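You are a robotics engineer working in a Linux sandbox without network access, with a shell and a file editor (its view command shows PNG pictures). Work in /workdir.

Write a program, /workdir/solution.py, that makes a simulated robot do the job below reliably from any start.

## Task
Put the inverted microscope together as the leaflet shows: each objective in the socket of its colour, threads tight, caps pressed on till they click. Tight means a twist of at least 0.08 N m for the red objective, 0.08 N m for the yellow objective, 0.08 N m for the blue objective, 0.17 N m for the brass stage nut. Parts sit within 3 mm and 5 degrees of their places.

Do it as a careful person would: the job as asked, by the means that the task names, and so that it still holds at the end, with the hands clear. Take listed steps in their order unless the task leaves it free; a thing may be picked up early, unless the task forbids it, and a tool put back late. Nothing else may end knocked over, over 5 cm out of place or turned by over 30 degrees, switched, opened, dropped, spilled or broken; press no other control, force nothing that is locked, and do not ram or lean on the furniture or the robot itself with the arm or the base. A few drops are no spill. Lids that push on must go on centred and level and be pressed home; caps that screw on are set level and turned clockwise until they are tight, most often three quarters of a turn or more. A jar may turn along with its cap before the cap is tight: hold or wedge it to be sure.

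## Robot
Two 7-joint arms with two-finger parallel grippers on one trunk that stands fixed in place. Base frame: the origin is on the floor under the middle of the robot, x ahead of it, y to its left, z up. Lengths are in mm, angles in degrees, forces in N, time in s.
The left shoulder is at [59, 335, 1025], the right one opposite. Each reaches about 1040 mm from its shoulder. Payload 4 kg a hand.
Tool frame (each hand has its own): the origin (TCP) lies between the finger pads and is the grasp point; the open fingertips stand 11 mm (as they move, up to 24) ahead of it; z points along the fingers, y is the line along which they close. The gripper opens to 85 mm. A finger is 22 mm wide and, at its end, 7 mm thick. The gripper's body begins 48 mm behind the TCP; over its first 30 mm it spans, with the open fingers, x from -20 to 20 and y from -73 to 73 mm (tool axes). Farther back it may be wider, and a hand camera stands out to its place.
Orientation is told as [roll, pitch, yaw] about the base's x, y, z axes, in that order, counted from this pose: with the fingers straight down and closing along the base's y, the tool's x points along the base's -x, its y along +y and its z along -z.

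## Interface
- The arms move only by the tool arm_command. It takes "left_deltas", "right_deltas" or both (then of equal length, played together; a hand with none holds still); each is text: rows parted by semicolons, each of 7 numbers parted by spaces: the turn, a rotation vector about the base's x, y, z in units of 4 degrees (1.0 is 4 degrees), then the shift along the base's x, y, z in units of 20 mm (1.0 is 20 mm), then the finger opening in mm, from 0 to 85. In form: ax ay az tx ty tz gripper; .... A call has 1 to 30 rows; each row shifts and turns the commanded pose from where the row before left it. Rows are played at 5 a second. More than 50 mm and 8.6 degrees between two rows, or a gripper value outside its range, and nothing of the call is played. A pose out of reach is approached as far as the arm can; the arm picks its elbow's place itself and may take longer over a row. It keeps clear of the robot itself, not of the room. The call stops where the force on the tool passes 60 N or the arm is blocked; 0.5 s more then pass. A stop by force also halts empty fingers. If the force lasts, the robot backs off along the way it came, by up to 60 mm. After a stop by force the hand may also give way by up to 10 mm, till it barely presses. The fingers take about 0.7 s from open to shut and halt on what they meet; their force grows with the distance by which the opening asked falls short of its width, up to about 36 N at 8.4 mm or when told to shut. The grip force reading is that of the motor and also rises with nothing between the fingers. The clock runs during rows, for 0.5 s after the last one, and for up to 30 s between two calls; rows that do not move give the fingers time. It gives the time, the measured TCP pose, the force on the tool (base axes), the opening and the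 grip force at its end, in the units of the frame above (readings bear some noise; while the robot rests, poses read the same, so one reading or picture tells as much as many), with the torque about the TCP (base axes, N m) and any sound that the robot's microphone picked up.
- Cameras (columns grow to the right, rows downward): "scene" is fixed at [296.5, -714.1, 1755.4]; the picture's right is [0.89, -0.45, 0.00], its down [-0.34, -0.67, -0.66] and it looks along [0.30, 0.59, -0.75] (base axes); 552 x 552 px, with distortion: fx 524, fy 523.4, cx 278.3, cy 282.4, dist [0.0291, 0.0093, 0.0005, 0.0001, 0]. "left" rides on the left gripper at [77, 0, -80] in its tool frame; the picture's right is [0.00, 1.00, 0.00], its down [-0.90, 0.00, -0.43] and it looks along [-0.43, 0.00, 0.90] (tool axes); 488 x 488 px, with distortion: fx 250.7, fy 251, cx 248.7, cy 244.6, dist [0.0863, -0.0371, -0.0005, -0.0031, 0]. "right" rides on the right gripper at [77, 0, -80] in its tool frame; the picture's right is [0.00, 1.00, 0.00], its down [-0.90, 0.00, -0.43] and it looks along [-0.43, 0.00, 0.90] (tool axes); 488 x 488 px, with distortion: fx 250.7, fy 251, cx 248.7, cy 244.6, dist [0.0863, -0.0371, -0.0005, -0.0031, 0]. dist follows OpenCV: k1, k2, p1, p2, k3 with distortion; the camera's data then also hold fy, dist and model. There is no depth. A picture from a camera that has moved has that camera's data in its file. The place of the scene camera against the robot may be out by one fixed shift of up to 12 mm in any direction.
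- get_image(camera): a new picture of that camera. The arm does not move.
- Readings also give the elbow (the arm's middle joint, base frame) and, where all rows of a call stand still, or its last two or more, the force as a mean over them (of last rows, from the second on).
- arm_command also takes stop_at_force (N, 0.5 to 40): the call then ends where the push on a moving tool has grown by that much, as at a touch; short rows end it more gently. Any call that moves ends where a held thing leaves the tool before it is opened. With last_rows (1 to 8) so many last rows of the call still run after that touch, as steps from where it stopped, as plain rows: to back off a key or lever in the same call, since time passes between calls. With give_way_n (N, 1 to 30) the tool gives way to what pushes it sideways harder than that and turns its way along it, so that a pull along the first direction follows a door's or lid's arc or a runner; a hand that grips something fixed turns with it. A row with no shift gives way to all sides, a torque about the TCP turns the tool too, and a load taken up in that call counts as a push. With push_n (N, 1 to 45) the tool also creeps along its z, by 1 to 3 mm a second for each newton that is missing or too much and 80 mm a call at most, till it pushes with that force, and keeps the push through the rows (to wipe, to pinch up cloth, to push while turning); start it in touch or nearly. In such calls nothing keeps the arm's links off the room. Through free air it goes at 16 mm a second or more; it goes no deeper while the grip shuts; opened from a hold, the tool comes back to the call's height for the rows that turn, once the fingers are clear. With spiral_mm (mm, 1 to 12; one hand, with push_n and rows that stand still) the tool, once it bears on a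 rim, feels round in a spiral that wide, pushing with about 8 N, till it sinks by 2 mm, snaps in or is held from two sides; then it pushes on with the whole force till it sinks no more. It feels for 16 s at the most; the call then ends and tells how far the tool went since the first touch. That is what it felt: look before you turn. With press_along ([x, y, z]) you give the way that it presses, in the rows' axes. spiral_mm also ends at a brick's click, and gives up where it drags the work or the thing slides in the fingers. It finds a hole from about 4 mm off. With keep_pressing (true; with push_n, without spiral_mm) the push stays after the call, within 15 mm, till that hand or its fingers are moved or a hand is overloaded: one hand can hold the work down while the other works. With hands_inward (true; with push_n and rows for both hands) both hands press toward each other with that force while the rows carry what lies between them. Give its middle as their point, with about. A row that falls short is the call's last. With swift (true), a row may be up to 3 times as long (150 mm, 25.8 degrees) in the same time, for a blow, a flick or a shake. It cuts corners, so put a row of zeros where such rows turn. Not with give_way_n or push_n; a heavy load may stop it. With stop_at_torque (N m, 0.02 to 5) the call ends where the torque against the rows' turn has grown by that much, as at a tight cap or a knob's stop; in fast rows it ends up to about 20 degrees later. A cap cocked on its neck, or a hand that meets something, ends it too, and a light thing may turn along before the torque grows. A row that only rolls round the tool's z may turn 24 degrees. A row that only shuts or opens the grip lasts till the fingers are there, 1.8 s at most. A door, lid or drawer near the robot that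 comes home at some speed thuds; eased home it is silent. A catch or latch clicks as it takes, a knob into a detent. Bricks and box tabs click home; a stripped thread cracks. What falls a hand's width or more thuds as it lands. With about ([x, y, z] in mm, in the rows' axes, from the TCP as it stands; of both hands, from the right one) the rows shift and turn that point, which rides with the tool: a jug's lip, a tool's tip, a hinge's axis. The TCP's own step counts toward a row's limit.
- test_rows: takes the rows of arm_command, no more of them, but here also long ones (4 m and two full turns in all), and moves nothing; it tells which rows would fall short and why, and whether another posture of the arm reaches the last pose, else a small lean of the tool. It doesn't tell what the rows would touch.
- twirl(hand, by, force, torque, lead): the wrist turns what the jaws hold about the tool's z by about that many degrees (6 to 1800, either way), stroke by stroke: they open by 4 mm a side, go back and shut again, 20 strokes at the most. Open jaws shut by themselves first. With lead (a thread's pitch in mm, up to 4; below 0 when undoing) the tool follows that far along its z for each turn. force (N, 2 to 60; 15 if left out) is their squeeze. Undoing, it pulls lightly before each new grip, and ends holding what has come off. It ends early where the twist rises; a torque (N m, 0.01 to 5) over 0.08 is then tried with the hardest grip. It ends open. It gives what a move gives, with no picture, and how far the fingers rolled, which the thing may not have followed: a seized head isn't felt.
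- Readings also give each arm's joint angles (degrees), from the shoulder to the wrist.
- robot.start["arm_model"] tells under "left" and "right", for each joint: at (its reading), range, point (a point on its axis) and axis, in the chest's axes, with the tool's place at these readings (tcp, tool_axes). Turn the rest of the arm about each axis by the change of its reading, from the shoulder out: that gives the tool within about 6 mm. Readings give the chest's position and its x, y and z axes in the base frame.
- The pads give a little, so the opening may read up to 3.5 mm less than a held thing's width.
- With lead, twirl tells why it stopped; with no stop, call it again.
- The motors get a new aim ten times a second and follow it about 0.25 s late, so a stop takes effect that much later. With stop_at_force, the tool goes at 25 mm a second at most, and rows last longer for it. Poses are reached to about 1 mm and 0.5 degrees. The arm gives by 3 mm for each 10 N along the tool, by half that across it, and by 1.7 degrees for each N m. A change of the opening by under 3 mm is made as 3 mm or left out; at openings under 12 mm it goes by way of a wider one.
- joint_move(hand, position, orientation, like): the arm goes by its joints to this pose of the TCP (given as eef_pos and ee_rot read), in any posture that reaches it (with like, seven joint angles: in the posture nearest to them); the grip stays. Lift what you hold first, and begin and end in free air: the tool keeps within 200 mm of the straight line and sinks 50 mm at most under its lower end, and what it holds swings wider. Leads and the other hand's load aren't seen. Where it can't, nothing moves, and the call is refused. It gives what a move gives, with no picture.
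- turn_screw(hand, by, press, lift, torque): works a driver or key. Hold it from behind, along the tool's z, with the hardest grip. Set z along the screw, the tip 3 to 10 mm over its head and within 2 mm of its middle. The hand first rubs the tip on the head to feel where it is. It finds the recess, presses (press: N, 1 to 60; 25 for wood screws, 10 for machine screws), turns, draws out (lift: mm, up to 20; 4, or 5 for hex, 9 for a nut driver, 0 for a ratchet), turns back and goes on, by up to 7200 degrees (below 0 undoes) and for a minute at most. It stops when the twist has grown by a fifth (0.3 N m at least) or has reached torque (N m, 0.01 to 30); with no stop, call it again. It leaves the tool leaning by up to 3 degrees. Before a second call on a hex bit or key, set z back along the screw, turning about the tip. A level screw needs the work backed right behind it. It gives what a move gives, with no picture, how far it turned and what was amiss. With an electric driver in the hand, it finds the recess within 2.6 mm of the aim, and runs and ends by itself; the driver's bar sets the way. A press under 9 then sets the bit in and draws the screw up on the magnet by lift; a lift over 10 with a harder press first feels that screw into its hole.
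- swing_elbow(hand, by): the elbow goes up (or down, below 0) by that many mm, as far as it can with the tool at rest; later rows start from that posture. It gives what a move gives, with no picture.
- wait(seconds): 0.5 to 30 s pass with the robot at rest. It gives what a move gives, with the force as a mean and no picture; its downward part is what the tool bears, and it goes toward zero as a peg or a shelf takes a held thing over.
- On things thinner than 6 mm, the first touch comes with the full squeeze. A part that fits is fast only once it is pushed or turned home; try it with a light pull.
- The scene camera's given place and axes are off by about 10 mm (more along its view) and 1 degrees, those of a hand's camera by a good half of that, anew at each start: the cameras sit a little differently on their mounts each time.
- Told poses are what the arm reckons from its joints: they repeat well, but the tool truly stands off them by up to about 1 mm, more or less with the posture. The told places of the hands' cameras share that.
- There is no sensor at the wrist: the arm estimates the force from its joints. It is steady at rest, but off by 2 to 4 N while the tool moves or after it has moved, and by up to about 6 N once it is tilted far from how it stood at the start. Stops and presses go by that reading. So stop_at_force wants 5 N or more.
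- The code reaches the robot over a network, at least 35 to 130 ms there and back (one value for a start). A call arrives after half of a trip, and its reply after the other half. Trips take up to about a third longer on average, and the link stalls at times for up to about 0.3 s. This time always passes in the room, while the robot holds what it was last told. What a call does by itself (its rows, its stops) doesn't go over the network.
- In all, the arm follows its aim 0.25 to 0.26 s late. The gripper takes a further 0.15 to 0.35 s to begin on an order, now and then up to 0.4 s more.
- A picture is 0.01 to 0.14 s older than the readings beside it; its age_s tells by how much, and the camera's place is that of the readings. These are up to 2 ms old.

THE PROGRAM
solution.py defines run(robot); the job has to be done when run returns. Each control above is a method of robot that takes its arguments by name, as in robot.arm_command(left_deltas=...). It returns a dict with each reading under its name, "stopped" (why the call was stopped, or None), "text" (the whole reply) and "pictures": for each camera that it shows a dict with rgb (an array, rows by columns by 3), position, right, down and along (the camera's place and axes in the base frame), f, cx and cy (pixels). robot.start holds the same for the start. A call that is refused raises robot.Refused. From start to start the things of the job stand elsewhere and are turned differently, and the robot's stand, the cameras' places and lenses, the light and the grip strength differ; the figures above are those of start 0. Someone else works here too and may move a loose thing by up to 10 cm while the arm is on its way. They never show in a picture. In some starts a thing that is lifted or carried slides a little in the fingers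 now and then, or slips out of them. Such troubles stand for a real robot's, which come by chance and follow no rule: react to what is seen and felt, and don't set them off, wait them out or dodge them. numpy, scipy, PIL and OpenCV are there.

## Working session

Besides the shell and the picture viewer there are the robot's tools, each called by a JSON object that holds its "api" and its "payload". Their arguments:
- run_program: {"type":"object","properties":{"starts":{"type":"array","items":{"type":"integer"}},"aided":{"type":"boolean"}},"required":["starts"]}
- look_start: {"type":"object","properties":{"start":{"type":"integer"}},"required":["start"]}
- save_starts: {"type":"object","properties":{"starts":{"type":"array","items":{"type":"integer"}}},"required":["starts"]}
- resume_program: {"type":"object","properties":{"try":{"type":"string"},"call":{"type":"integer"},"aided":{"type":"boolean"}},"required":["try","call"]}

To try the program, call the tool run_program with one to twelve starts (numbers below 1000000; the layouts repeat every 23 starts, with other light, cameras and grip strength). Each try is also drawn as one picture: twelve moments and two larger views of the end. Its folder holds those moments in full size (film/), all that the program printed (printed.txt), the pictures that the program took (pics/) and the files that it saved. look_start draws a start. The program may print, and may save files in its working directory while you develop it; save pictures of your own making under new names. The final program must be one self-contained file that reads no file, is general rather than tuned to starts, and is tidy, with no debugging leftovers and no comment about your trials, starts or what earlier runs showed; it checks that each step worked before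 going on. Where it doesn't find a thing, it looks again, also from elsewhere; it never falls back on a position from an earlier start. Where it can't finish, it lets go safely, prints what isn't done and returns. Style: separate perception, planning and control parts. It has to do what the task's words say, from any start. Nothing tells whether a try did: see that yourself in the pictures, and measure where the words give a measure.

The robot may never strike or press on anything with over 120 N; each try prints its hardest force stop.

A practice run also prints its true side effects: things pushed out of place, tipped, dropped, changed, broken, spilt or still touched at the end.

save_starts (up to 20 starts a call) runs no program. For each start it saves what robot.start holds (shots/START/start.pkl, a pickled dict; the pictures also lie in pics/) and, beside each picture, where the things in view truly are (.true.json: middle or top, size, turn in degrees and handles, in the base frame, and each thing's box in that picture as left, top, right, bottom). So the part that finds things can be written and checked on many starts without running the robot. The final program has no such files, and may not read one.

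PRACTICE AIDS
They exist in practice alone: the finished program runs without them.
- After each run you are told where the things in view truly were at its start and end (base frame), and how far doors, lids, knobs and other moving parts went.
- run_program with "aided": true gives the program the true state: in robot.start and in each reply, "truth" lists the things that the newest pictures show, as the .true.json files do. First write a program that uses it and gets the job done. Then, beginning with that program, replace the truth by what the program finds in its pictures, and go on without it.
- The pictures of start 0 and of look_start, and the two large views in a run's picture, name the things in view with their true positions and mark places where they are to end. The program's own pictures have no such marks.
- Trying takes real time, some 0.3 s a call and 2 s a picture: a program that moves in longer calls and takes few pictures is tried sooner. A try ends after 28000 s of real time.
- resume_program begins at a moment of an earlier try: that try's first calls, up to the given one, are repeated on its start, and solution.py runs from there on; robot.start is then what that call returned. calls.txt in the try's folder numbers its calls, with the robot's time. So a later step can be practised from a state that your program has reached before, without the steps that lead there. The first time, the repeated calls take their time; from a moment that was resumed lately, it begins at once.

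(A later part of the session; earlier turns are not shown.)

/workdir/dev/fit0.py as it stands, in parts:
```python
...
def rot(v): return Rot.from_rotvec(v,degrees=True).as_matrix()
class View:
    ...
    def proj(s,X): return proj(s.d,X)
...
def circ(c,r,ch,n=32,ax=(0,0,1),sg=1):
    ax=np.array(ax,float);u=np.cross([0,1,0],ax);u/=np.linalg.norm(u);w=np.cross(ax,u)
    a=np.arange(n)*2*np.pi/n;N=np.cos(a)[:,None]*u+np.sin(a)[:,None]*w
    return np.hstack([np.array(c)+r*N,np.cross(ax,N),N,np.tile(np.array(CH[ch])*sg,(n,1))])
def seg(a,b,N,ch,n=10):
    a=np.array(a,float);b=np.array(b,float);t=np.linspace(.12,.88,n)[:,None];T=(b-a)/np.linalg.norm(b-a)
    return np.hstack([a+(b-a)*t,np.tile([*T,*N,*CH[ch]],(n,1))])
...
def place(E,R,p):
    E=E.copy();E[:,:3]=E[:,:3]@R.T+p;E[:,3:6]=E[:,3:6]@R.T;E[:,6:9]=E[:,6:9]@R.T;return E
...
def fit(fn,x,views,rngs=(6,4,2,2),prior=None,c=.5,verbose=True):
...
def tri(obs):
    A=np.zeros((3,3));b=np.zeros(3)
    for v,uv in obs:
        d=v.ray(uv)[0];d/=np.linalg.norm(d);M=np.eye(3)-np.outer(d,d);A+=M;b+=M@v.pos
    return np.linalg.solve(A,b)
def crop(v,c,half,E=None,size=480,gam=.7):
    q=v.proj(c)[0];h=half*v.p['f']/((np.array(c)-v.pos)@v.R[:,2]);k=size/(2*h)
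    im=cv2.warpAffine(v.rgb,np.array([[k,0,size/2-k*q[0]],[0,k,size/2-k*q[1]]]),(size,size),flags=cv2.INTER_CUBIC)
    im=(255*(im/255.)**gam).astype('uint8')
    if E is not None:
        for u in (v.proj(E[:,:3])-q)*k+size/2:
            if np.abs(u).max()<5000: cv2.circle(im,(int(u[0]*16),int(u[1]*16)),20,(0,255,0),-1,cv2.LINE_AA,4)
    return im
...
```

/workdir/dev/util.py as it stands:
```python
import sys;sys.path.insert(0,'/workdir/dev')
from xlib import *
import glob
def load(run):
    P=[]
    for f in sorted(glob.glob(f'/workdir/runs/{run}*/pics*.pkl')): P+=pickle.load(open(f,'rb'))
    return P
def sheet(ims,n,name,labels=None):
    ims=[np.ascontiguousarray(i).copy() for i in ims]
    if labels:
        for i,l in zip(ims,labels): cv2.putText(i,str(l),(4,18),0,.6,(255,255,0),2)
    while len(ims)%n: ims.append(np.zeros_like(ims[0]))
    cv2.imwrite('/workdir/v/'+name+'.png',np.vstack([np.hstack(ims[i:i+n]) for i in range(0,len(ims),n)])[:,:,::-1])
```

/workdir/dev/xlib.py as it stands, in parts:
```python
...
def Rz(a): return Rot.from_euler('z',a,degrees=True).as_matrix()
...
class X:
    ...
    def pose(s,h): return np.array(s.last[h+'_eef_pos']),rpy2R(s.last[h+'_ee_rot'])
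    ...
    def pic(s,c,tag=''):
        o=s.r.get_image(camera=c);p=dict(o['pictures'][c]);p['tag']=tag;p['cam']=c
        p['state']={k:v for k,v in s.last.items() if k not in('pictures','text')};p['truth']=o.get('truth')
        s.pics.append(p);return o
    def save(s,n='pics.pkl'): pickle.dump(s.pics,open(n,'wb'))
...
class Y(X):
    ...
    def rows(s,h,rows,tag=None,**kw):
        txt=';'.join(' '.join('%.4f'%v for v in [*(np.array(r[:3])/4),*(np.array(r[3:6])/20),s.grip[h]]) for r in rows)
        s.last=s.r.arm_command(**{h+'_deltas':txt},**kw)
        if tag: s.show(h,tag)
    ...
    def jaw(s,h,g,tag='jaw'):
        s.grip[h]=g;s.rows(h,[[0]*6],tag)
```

{"api": "resume_program", "payload": {"try": "005_start0", "call": 53, "aided": true}}

```text
start 0: the program ran to its end; ended at 155 s after 69 calls; force stops 0; side effects: none; picture: runs/006_start0/film.png
truly, at the start (base frame, mm): stage plate middle [681.0, 239.0, 925.0], turned -106.0 degrees; blue dish ring middle [758.0, 406.0, 908.0], turned -99.0 degrees; pink culture dish middle [802.0, 294.0, 906.0], turned -91.0 degrees; binocular head middle [535.0, -158.0, 941.0], turned -87.0 degrees; eyepiece middle [586.0, -276.0, 926.0], turned -67.0 degrees; eyepiece middle [591.0, -340.0, 926.0], turned -80.0 degrees; lamp pillar middle [734.0, -197.0, 994.0], turned -87.0 degrees; condenser middle [663.0, -305.0, 928.0], turned -88.0 degrees; green filter middle [500.0, -455.0, 906.0], turned -124.0 degrees; red objective middle [571.0, 271.0, 923.0], turned -95.0 degrees; yellow objective middle [567.0, 222.0, 927.0], turned -95.0 degrees; blue objective middle [576.0, 321.0, 931.0], turned -95.0 degrees; black socket stopper middle [562.0, 172.0, 916.0], turned -95.0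 degrees; brass stage nut middle [581.0, 376.0, 908.0], turned -99.0 degrees; brass stage nut middle [679.0, 421.0, 908.0], turned -106.0 degrees; grey eyecup middle [512.0, -371.0, 908.0], turned -91.0 degrees
truly, at the end (base frame, mm): stage plate middle [681.0, 239.0, 925.0], turned -106.0 degrees; blue dish ring middle [758.0, 406.0, 908.0], turned -99.0 degrees; pink culture dish middle [802.0, 294.0, 906.0], turned -91.0 degrees; binocular head middle [535.0, -158.0, 941.0], turned -87.0 degrees; eyepiece middle [591.0, -340.0, 926.0], turned -80.0 degrees; lamp pillar middle [734.0, -197.0, 994.0], turned -87.0 degrees; condenser middle [663.0, -305.0, 928.0], turned -88.0 degrees; green filter middle [500.0, -455.0, 906.0], turned -124.0 degrees; red objective middle [659.0, 29.0, 990.0], turned -43.0 degrees; yellow objective middle [567.0, 222.0, 927.0], turned -95.0 degrees; blue objective middle [576.0, 321.0, 931.0], turned -95.0 degrees; black socket stopper middle [562.0, 172.0, 916.0], turned -95.0 degrees; brass stage nut middle [581.0, 376.0, 908.0], turned -99.0 degrees; brass stage nut middle [679.0, 421.0, 908.0], turned -106.0 degrees; grey eyecup middle [512.0, -371.0, 908.0], turned -91.0 degrees; grey eyecup middle [448.0, -349.0, 908.0], turned -104.0 degrees
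32.4, 1018.3] [-0.4, 12.2, 129.8] F [-1.6, 0.4, 1.1] T [0.08, -0.11, 0.13] w 22.3 17.1 
[([659.0, 29.0, 990.0], -84.0, 0, [974.0, 1007.0])]
jaw 114.0 [655.8, 27.6, 1018.0] [0.1, 12.0, -150.1] F [-0.8, -1.8, -1.0] T [-0.16, -0.12, -0.01] w 22.8 17.1 
turn 115.3 [655.4, 28.9, 1017.6] [0.0, 12.2, -169.9] F [-1.7, -1.7, -0.8] T [-0.02, -0.08, 0.0] w 22.8 21.0 
turn 116.7 [655.2, 30.1, 1017.6] [0.0, 12.2, 170.0] F [-1.6, -3.3, -0.4] T [-0.09, -0.22, 0.14] w 22.8 21.0 
turn 118.1 [655.6, 31.5, 1017.5] [0.1, 12.2, 149.9] F [-1.6, -3.7, -0.3] T [0.0, 0.03, 0.14] w 22.8 21.3 
turn 119.4 [656.6, 32.3, 1017.7] [-0.1, 12.2, 130.0] F [-2.2, -3.8, -0.2] T [0.1, -0.21, 0.06] w 22.8 20.6 
[([659.0, 29.0, 990.0], -164.0, 0, [974.0, 1006.0])]
jaw 124.5 [655.6, 27.5, 1018.3] [0.0, 12.2, -150.2] F [0.5, -0.5, -1.0] T [0.08, -0.02, 0.06] w 22.3 17.0 
turn 125.9 [655.3, 28.6, 1018.2] [-0.2, 12.1, -170.1] F [-0.2, -0.4, -0.7] T [-0.02, -0.23, 0.0] w 22.3 17.6 
turn 127.4 [655.2, 29.7, 1018.3] [-0.3, 12.1, 169.8] F [-0.7, 0.2, 0.5] T [0.01, -0.25, 0.08] w 22.3 17.2 
turn 128.7 [655.8, 31.2, 1018.0] [-0.3, 12.2, 150.1] F [0.1, -0.6, 0.2] T [0.12, 0.09, 0.05] w 22.3 17.1 
turn 130.1 [656.5, 32.3, 1017.8] [-0.3, 12.2, 130.1] F [0.0, -1.1, 0.0] T [0.11, -0.01, 0.06] w 22.3 16.9 
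[([659.0, 29.0, 990.0], 117.0, 0, [974.0, 1006.0])]
jaw 135.2 [655.1, 27.2, 1018.0] [-0.1, 12.1, -150.1] F [0.0, -0.4, 0.2] T [-0.08, -0.08, 0.02] w 22.8 17.0 
turn 136.6 [654.4, 28.6, 1018.2] [-0.1, 12.1, -170.0] F [-0.3, -0.1, -0.8] T [-0.07, -0.09, 0.14] w 22.8 21.0 
turn 138.0 [654.5, 30.3, 1017.9] [-0.1, 12.1, 169.8] F [1.1, -0.6, 1.2] T [0.1, 0.03, 0.06] w 22.8 21.4 
turn 139.3 [655.2, 31.5, 1017.9] [-0.1, 12.1, 150.2] F [-0.1, 0.0, 0.3] T [0.0, -0.08, 0.1] w 22.8 21.7 
turn 140.9 [656.1, 32.7, 1017.9] [-0.1, 12.0, 129.8] F [-3.4, 0.5, 2.2] T [0.24, -0.13, 0.05] w 22.8 21.0 
[([659.0, 29.0, 990.0], 37.0, 0, [974.0, 1006.0])]
jaw 145.9 [655.5, 27.2, 1017.5] [-0.2, 12.2, -149.9] F [2.5, -1.9, 0.1] T [-0.19, 0.09, 0.05] w 22.3 35.7 
turn 147.3 [654.9, 28.7, 1017.7] [-0.2, 12.3, -169.8] F [0.4, -2.8, 0.6] T [-0.03, 0.13, 0.04] w 22.3 35.9 
turn 148.6 [655.0, 30.0, 1017.5] [-0.1, 12.3, 169.8] F [0.7, -4.2, 0.1] T [0.16, 0.04, 0.06] w 22.3 35.8 
turn 150.0 [655.5, 31.5, 1017.5] [-0.1, 12.3, 149.9] F [-2.0, -3.1, 0.1] T [0.06, -0.18, 0.07] w 22.3 36.1 
turn 151.4 [656.3, 32.6, 1017.5] [-0.1, 12.3, 129.7] F [-2.4, -3.4, 0.7] T [0.06, -0.26, 0.09] w 22.3 35.9 
[([659.0, 29.0, 990.0], -43.0, 0, [973.0, 1006.0])]
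```

```bash
cd /workdir; tail -2 runs/006_start0/calls.txt; cat > dev/e4.py <<'EOF'
def run(robot):
    x=Y(robot);h='left';x.grip[h]=32
    s=np.array([658.6,29.1,975.7]);p,R=x.pose(h)
    def turn(a,n,tag,**kw):
        p,R=x.pose(h);x.rows(h,[[0,0,a/n,0,0,0]]*n,tag,about=[float(v) for v in s-p],**kw)
    def tr():
        o=x.pic(h);t=[t for t in o['truth'] if t['name']=='red objective'][0];return t['yaw'],t['foot_top_z']
    n=0
    for k in range(14):
        x.jaw(h,19 if n<2 else 0,None);T=[x.last['left_wrist_torque'][2]]
        for i in range(4):
            turn(-20,4,None);T.append(x.last['left_wrist_torque'][2])
            ex=[(k,v) for k,v in x.last.items() if not k.startswith(('left','right','chest')) and k not in('text','t','truth','pictures') and v]
            if ex:print(ex)
        f=x.last['left_finger_force']
        x.jaw(h,32,None);print(T,f,tr());turn(80,10,None)
        n+=max(T)>.25
        if n>3:break
    x.save()
EOF
cat dev/xlib.py dev/e4.py > solution.py
```

```text
121 152.6 s get_image
122 155.2 s arm_command
```

{"api": "resume_program", "payload": {"try": "006_start0", "call": 122, "aided": true}}

```text
start 0: the program ran to its end; ended at 250 s after 72 calls; force stops 0; side effects: none; picture: runs/007_start0/film.png
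truly, at the start (base frame, mm): stage plate middle [681.0, 239.0, 925.0], turned -106.0 degrees; blue dish ring middle [758.0, 406.0, 908.0], turned -99.0 degrees; pink culture dish middle [802.0, 294.0, 906.0], turned -91.0 degrees; binocular head middle [535.0, -158.0, 941.0], turned -87.0 degrees; eyepiece middle [586.0, -276.0, 926.0], turned -67.0 degrees; eyepiece middle [591.0, -340.0, 926.0], turned -80.0 degrees; lamp pillar middle [734.0, -197.0, 994.0], turned -87.0 degrees; condenser middle [663.0, -305.0, 928.0], turned -88.0 degrees; green filter middle [500.0, -455.0, 906.0], turned -124.0 degrees; red objective middle [571.0, 271.0, 923.0], turned -95.0 degrees; yellow objective middle [567.0, 222.0, 927.0], turned -95.0 degrees; blue objective middle [576.0, 321.0, 931.0], turned -95.0 degrees; black socket stopper middle [562.0, 172.0, 916.0], turned -95.0 degrees; brass stage nut middle [581.0, 376.0, 908.0], turned -99.0 degrees; brass stage nut middle [679.0, 421.0, 908.0], turned -106.0 degrees; grey eyecup middle [512.0, -371.0, 908.0], turned -91.0 degrees
truly, at the end (base frame, mm): stage plate middle [681.0, 239.0, 925.0], turned -106.0 degrees; blue dish ring middle [758.0, 406.0, 908.0], turned -99.0 degrees; pink culture dish middle [802.0, 294.0, 906.0], turned -91.0 degrees; binocular head middle [535.0, -158.0, 941.0], turned -87.0 degrees; eyepiece middle [591.0, -340.0, 926.0], turned -80.0 degrees; lamp pillar middle [734.0, -197.0, 994.0], turned -87.0 degrees; condenser middle [663.0, -305.0, 928.0], turned -88.0 degrees; green filter middle [500.0, -455.0, 906.0], turned -124.0 degrees; red objective middle [659.0, 29.0, 989.0], turned -123.0 degrees; yellow objective middle [567.0, 222.0, 927.0], turned -95.0 degrees;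 blue objective middle [576.0, 321.0, 931.0], turned -95.0 degrees; black socket stopper middle [562.0, 172.0, 916.0], turned -95.0 degrees; brass stage nut middle [581.0, 376.0, 908.0], turned -99.0 degrees; brass stage nut middle [679.0, 421.0, 908.0], turned -106.0 degrees; grey eyecup middle [512.0, -371.0, 908.0], turned -91.0 degrees; grey eyecup middle [448.0, -349.0, 908.0], turned -104.0 degrees
[0.02, 0.06, -0.09, 0.07, 0.03] 21.2 (-123.0, [973.0, 1006.0])
[-0.01, 0.0, 0.1, 0.05, 0.12] 17.5 (157.0, [973.0, 1006.0])
[0.03, 0.1, 0.1, 0.17, 0.02] 17.0 (77.0, [973.0, 1005.0])
[0.01, 0.11, 0.09, 0.13, 0.11] 20.7 (-3.0, [973.0, 1005.0])
[-0.01, -0.04, 0.06, 0.17, 0.12] 16.6 (-83.0, [973.0, 1005.0])
[0.05, 0.08, 0.21, 0.3, 0.32] 20.7 (-123.0, [973.0, 1005.0])
[0.1, 0.19, 0.11, 0.27, 0.18] 17.2 (-123.0, [973.0, 1005.0])
[-0.05, 0.28, 0.29, 0.28, 0.59] 35.4 (-123.0, [973.0, 1005.0])
[0.04, 0.25, 0.3, 0.36, 0.47] 35.7 (-123.0, [973.0, 1005.0])
```

```bash
cd /workdir/dev
cat > c2.py <<'EOF'
from fit0 import *
P=load('004');M,B=pickle.load(open('m004c.pkl','rb'))
V=[View(p,M.get(p['cam'])) for p in P]
cap=tri([(V[42],(148,321)),(V[47],(417,191))]);lamp=tri([(V[42],(369,110)),(V[47],(86,150))])
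D={'cap':(cap,[(15,0,'red')],range(42,50)),'lamp':(lamp,[(25,0,'bright')],range(42,50)),
'cup':([512.5,-371.5,915],[(17.5,0,'bright'),(13.5,0,'dark')],range(42,50)),
'eye':([586.7,-276.1,952],[(8.7,0,'blue'),(12.5,0,'any')],range(42,50)),
'cond':([664.2,-305,952],[(11.5,0,'blue'),(16.5,4,'dark'),(20,4,'bright'),(25,-2,'bright')],range(42,50)),
'filt':([500.3,-455.7,913],[(16,0,'green')],range(42,50)),
'dish':([802,294,908],[(15,0,'red'),(18,5,'bright')],range(17,25)),
'ring':([757.9,405.8,916],[(26,0,'blue'),(18.5,0,'dark'),(12,-5,'dark')],range(17,25)),
'nut':([678.5,420.5,916],[(12.4,0,'yellow'),(3,0,'dark')],range(17,25)),
'stop':([561.7,171.8,926],[(11.5,0,'dark')],range(9,17))}
ims=[]
for n,(c,F,I) in D.items():
    def fn(x,v):
        E=np.vstack([circ([x[0],x[1],z],r,f[2]) for (r,z),f in zip(x[2:].reshape(-1,2),F)]);far=((E[:,:3]-v.pos)*E[:,6:9]).sum(1)>0
        vis=np.concatenate([np.ones(32,bool) if (f[2] in('blue','red') and n in('eye','cond','dish')) or n=='lamp' else ~far[i*32:i*32+32] if f[2]=='dark' and n!='stop' else far[i*32:i*32+32] for i,f in enumerate(F)])
        return np.c_[E,vis]
    x=fit(fn,[c[0],c[1],*[a for f in F for a in(f[0],c[2]+f[1])]],[V[i] for i in I],(4,2,2,2),verbose=False,prior=[5,5]+[1,2]*len(F));print(n,x)
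    J=[i for i in range(58) if (np.abs(V[i].proj(c)-[244,170])<[215,135]).all() and np.linalg.norm(V[i].pos-c)<300]
    el=lambda i:(V[i].pos-c)[2]/np.linalg.norm(V[i].pos-c)
    J.sort(key=el);m=[x[0],x[1],(c[2]+900)/2]
    ims+=[crop(V[i],m,38 if c[2]>940 or n=='ring' else 26,fn(x,V[i])[::2] if k else None,320,.7) for k,i in enumerate((J[0],J[len(J)//2],J[-1]))]
sheet(ims,6,'a')
EOF
python3 c2.py
```

```text
cap [ 482.5  -282.12   16.06  902.17]
lamp [ 616.1  -432.25   26.07  941.46]
cup [ 512.71 -372.02   17.55  914.45   13.36  913.34]
eye [ 586.89 -275.92    8.72  951.44   12.36  951.15]
cond [ 664.39 -305.11   11.67  951.93   17.64  955.56   19.51  955.87   24.9   951.68]
filt [ 500.27 -455.8    15.92  913.07]
dish [801.34 293.82  14.6  907.89  18.15 913.  ]
ring [757.74 405.72  25.99 915.66  20.02 915.37  11.63 911.95]
nut [678.52 420.56  12.34 915.99   3.   915.94]
stop [561.45 171.81  11.41 924.91]
```

View /workdir/v/a.png

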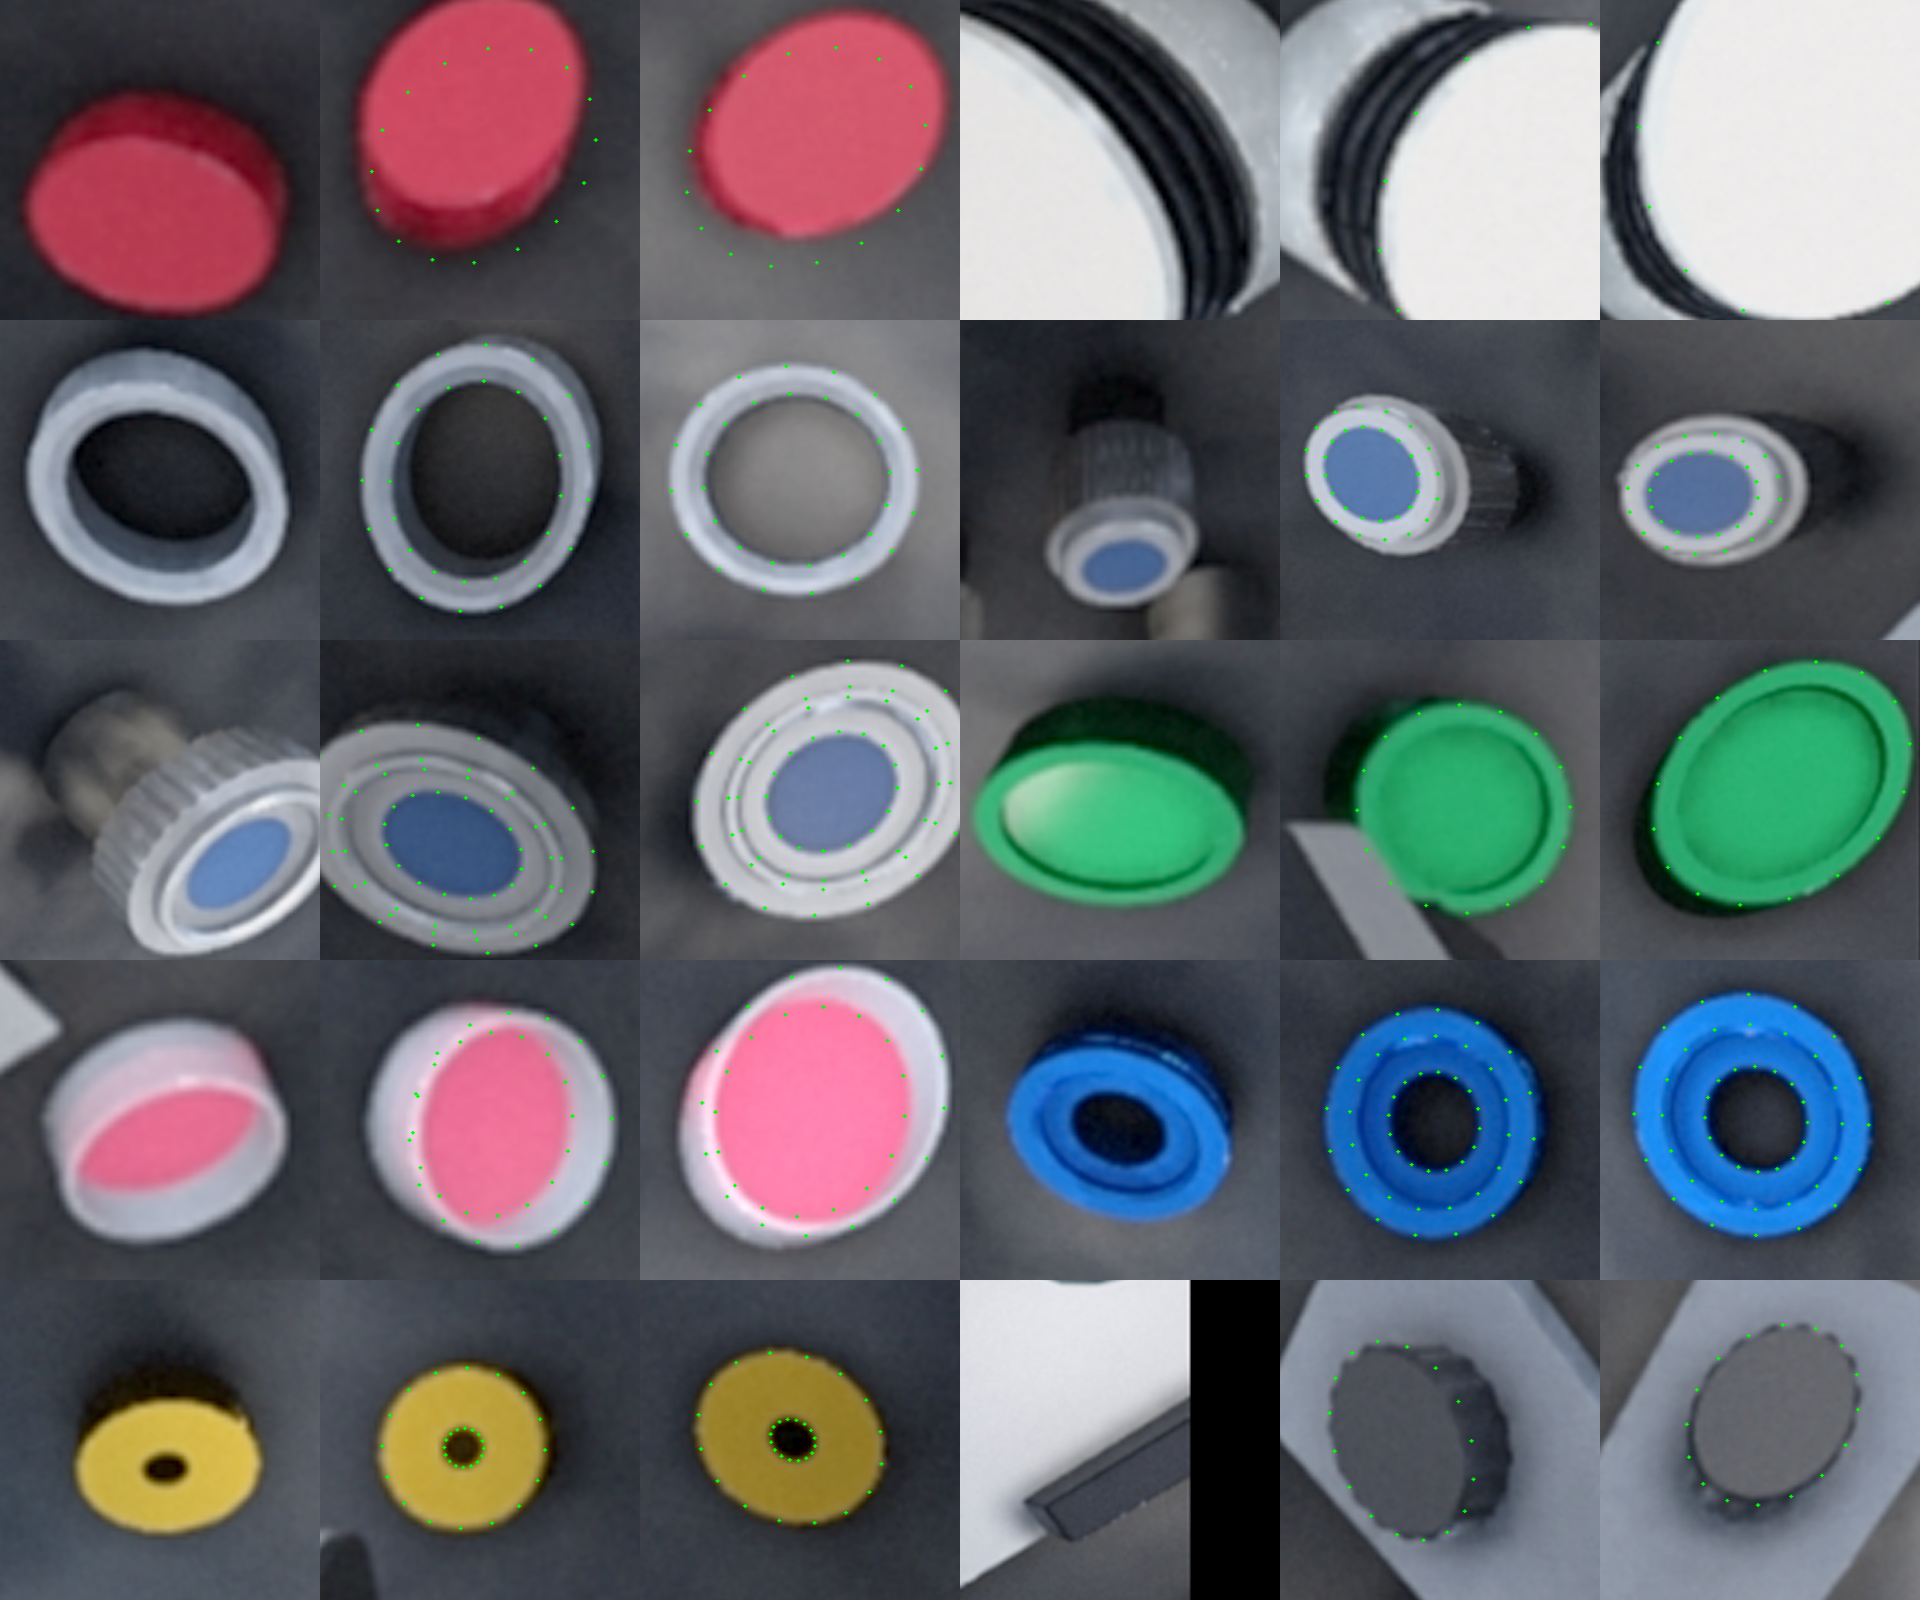

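```bash
cd /workdir/dev; cat > c2.py <<'EOF'
from fit0 import *
P=load('004');M,B=pickle.load(open('m004c.pkl','rb'))
V=[View(p,M.get(p['cam'])) for p in P]
def far(E,v,s=1): return np.c_[E,s*((E[:,:3]-v.pos)*E[:,6:9]).sum(1)>=0]
ims=[]
def go(n,fn,x,I,c,h,show,rngs=(6,4,2,2,2),prior=None):
    x=fit(fn,x,[V[i] for i in I],rngs,prior=prior);print(n,x)
    for i in show:
        E=fn(x,V[i]);ims.append(crop(V[i],c,h,E[E[:,12]>0],400,.7))
    return x
go('cap',lambda x,v:far(circ(x[:3],x[3],'red'),v),[484,-288,915,16],range(42,50),[484,-288,910],30,[47],(10,8,6,4,2,2))
go('lamp',lambda x,v:far(circ(x[:3],x[3],'bright'),v),[614,-428,952,24],range(42,50),[614,-428,930],50,[44],(10,8,6,4,2,2))
def head(x,v):
    X,Y,a,d,w,z,tx,ty,tz,tr,ta,px,pr,pz,pr2,ti=x;ax=np.array([-np.sin(np.radians(ta)),0,np.cos(np.radians(ta))]);pl=lambda E,s=1:far(place(E,Rz(a),[X,Y,900]),v,s)
    E=[pl(seg([d,-w,z],[d,w,z],[1,0,0],'bright',16))]+[pl(seg([-5,s*w,z],[d,s*w,z],[0,s,0],'bright')) for s in(1,-1)]
    E+=[pl(seg([-d,-14,0],[-d,14,0],[-1,0,0],'bright'),-1),pl(seg([-d,-14,z],[-d,14,z],[-1,0,0],'bright'))]
    E+=[pl(circ([px,0,z],pr,'dark'),-1),pl(circ([px,0,pz],pr2,'dark'),1)]
    for s in(1,-1):
        E+=[pl(circ([tx,s*ty,tz],ti,'dark',32,ax),0)]
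        e=circ([0,0,0],tr,'dark',32);e[:,0]/=ax[2];e[:,3]/=ax[2];e[:,:3]+=np.array([tx,s*ty,tz])-ax*(tz-z)/ax[2];E+=[pl(e[e[:,6]>.5],0)]
    return np.vstack(E)
go('head',head,[551,-157,3,27,47.5,946-900,-42,31,70,15,45,11,14,62,12,12],range(34,42),[535,-158,950],60,[34,36,38],prior=[9,9,9]+[3]*7+[1]+[3]*5)
def pil(x,v):
    X,Y,Z,a,t,ro,ri,L,w,dz=x;pl=lambda E,s=1:far(place(E,Rz(a)@rot([0,t,0]),[X,Y,Z]),v,s)
    c=circ([0,0,0],ro,'bright',48)
    return np.vstack([pl(c[c[:,6]<.6]),pl(circ([0,0,0],ri,'dark'),-1),pl(seg([L,-w,dz],[L,w,dz],[1,0,0],'bright'))]+[pl(seg([28,s*w,dz],[88,s*w,dz],[0,s,0],'bright')) for s in(1,-1)])
go('pillar',pil,[691,-199,1083,3,-.7,28,17.5,115,19,0],range(50,58),[734,-197,1020],110,[54,4],prior=[9,9,9,9,.1,3,3,3,3,3])
def post(x,v):
    b=B[v.hand];E=[]
    for s in(1,-1):
        c=Rz(b[2])@[x[0],s*x[1],0]+[b[0],b[1],900];d=(c-v.pos)*[1,1,0];D=np.linalg.norm(d);d/=D
        for r,z0,z1 in((x[2],100,125),(x[3],132,144)):
            for k in(1,-1):
                n=Rz(k*(90+np.degrees(np.arcsin(min(1,r/D)))))@d;E.append(seg(c+n*r+[0,0,z0],c+n*r+[0,0,z1],n,'any',5))
        E.append(circ(c+[0,0,x[4]],x[2],'any',16));E.append(circ(c+[0,0,x[5]],2,'any',8))
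    return far(np.vstack(E),v,0)
V+=[View(p,M.get(p['cam'])) for p in load('005')]
go('post',post,[33,70,9,3,128,147],[*range(9),*range(25,34),64,65],Rz(-9.1)@[33,-70,125]+[654.4,-2.9,900],35,[65,27,29],(3,2,2,2),prior=[1,1,1,1,3,2])
sheet(ims,5,'a')
EOF
python3 c2.py
```

```text
n 81 med 0.159 inl 0.98
cap [ 485.72 -284.1   913.01   15.23]
n 124 med 0.3 inl 0.9
lamp [ 615.17 -431.18  945.35   25.04]
n 1147 med 0.293 inl 0.83
head [ 550.76 -156.75    3.19   27.91   47.75   43.25  -46.26   31.14   71.46   11.28   43.35   11.21   14.39   56.45   14.13   12.45]
n 443 med 0.217 inl 0.86
pillar [ 689.58 -199.41 1082.77    2.88   -0.71   28.17   17.33  116.09   19.09   -1.06]
n 1450 med 0.416 inl 0.71
post [ 33.03  69.94   9.06   3.   128.05 146.17]
```

View /workdir/v/a.png

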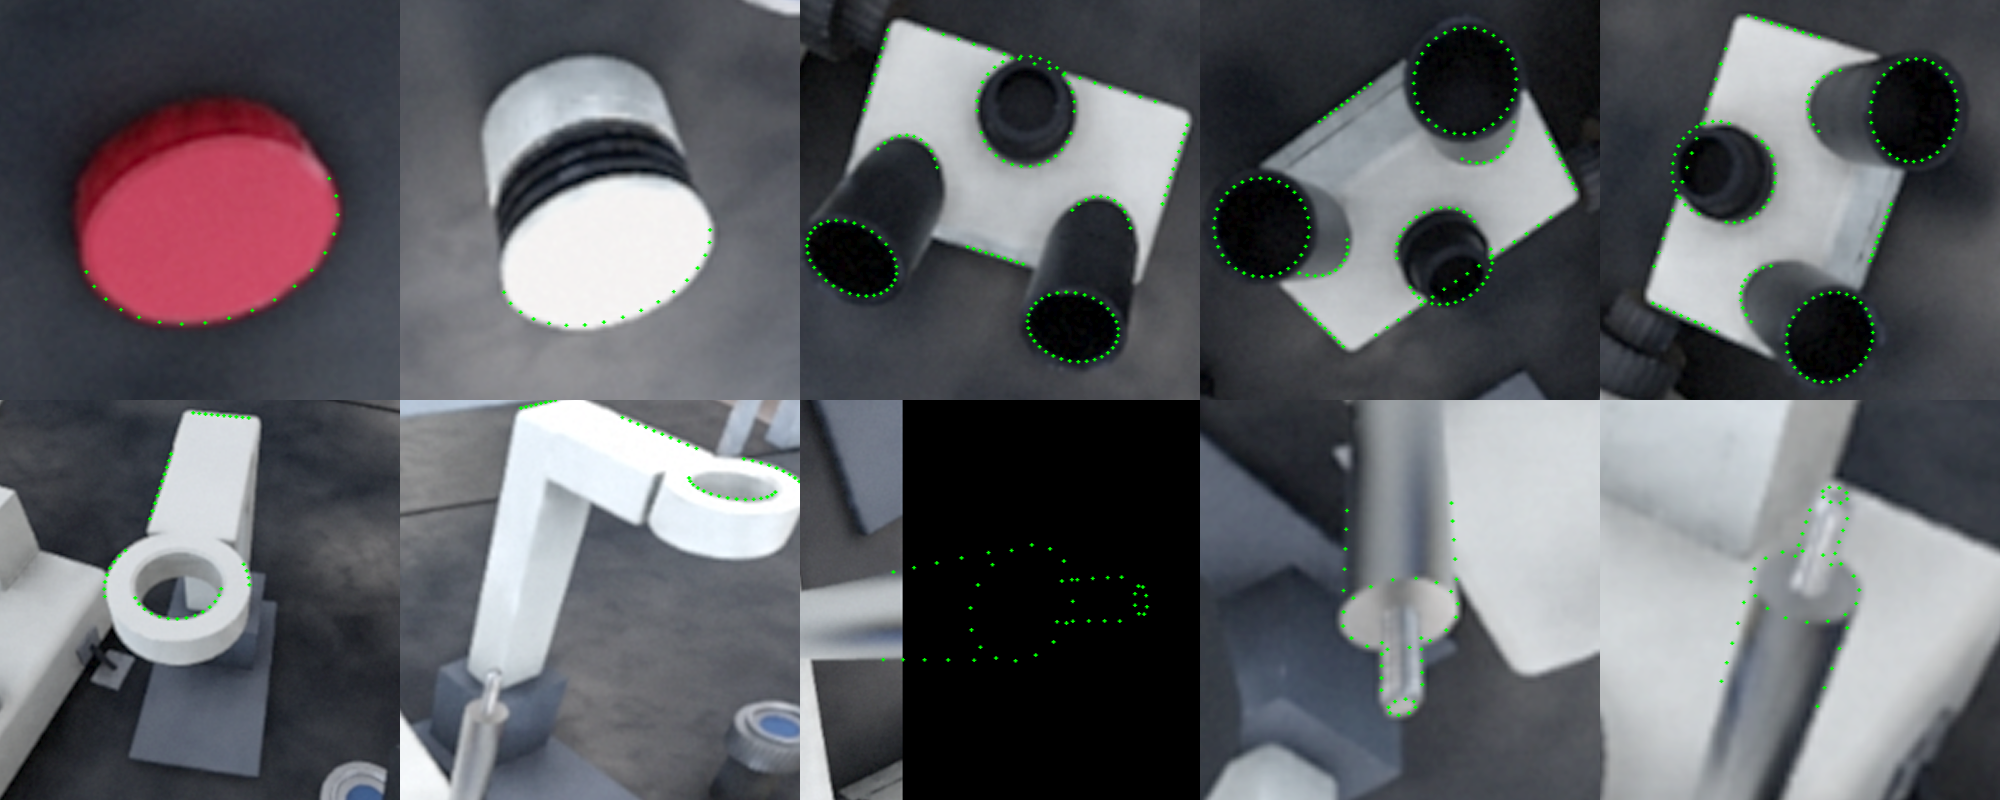

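```bash
cd /workdir/dev; python3 - <<'EOF'
s=open('c2.py').read()
s=s[:s.index("go('cap'")]+s[s.index("def head"):s.index("def pil")]
s=s.replace("    return np.vstack(E)\ngo('head'","""        c=Rz(a)@[tx,s*ty,tz]+[X,Y,900];A=Rz(a)@ax;dd=c-v.pos;dd-=A*(dd@A);D=np.linalg.norm(dd);dd/=D
        for k in(1,-1):
            n=rot(A*k*(90+np.degrees(np.arcsin(min(1,tr/D)))))@dd;E.append(far(seg(c+n*tr,c+n*tr-A*30,n,'dark',8),v,0))
        E.append(far(circ(c,tr,'dark',32,A),v,1))
    return np.vstack(E)
go('head'""").replace("946-900,-42,31,70,15,45,11,14,62,12,12","43.3,-46,31,71.5,15,37,11,14,59,12.5,12").replace("[3]*7+[1]","[3]*7+[9]").replace("[34,36,38],","[34,40,2,29,31],(3,2,2,2,2),")
exec(s+"sheet(ims,5,'a')")
EOF
```

```text
n 1525 med 0.303 inl 0.78
head [ 550.71 -156.8     3.18   27.85   47.67   43.49  -46.12   31.14   70.94   14.46   39.68   11.18   14.39   56.13   14.27   12.02]
```

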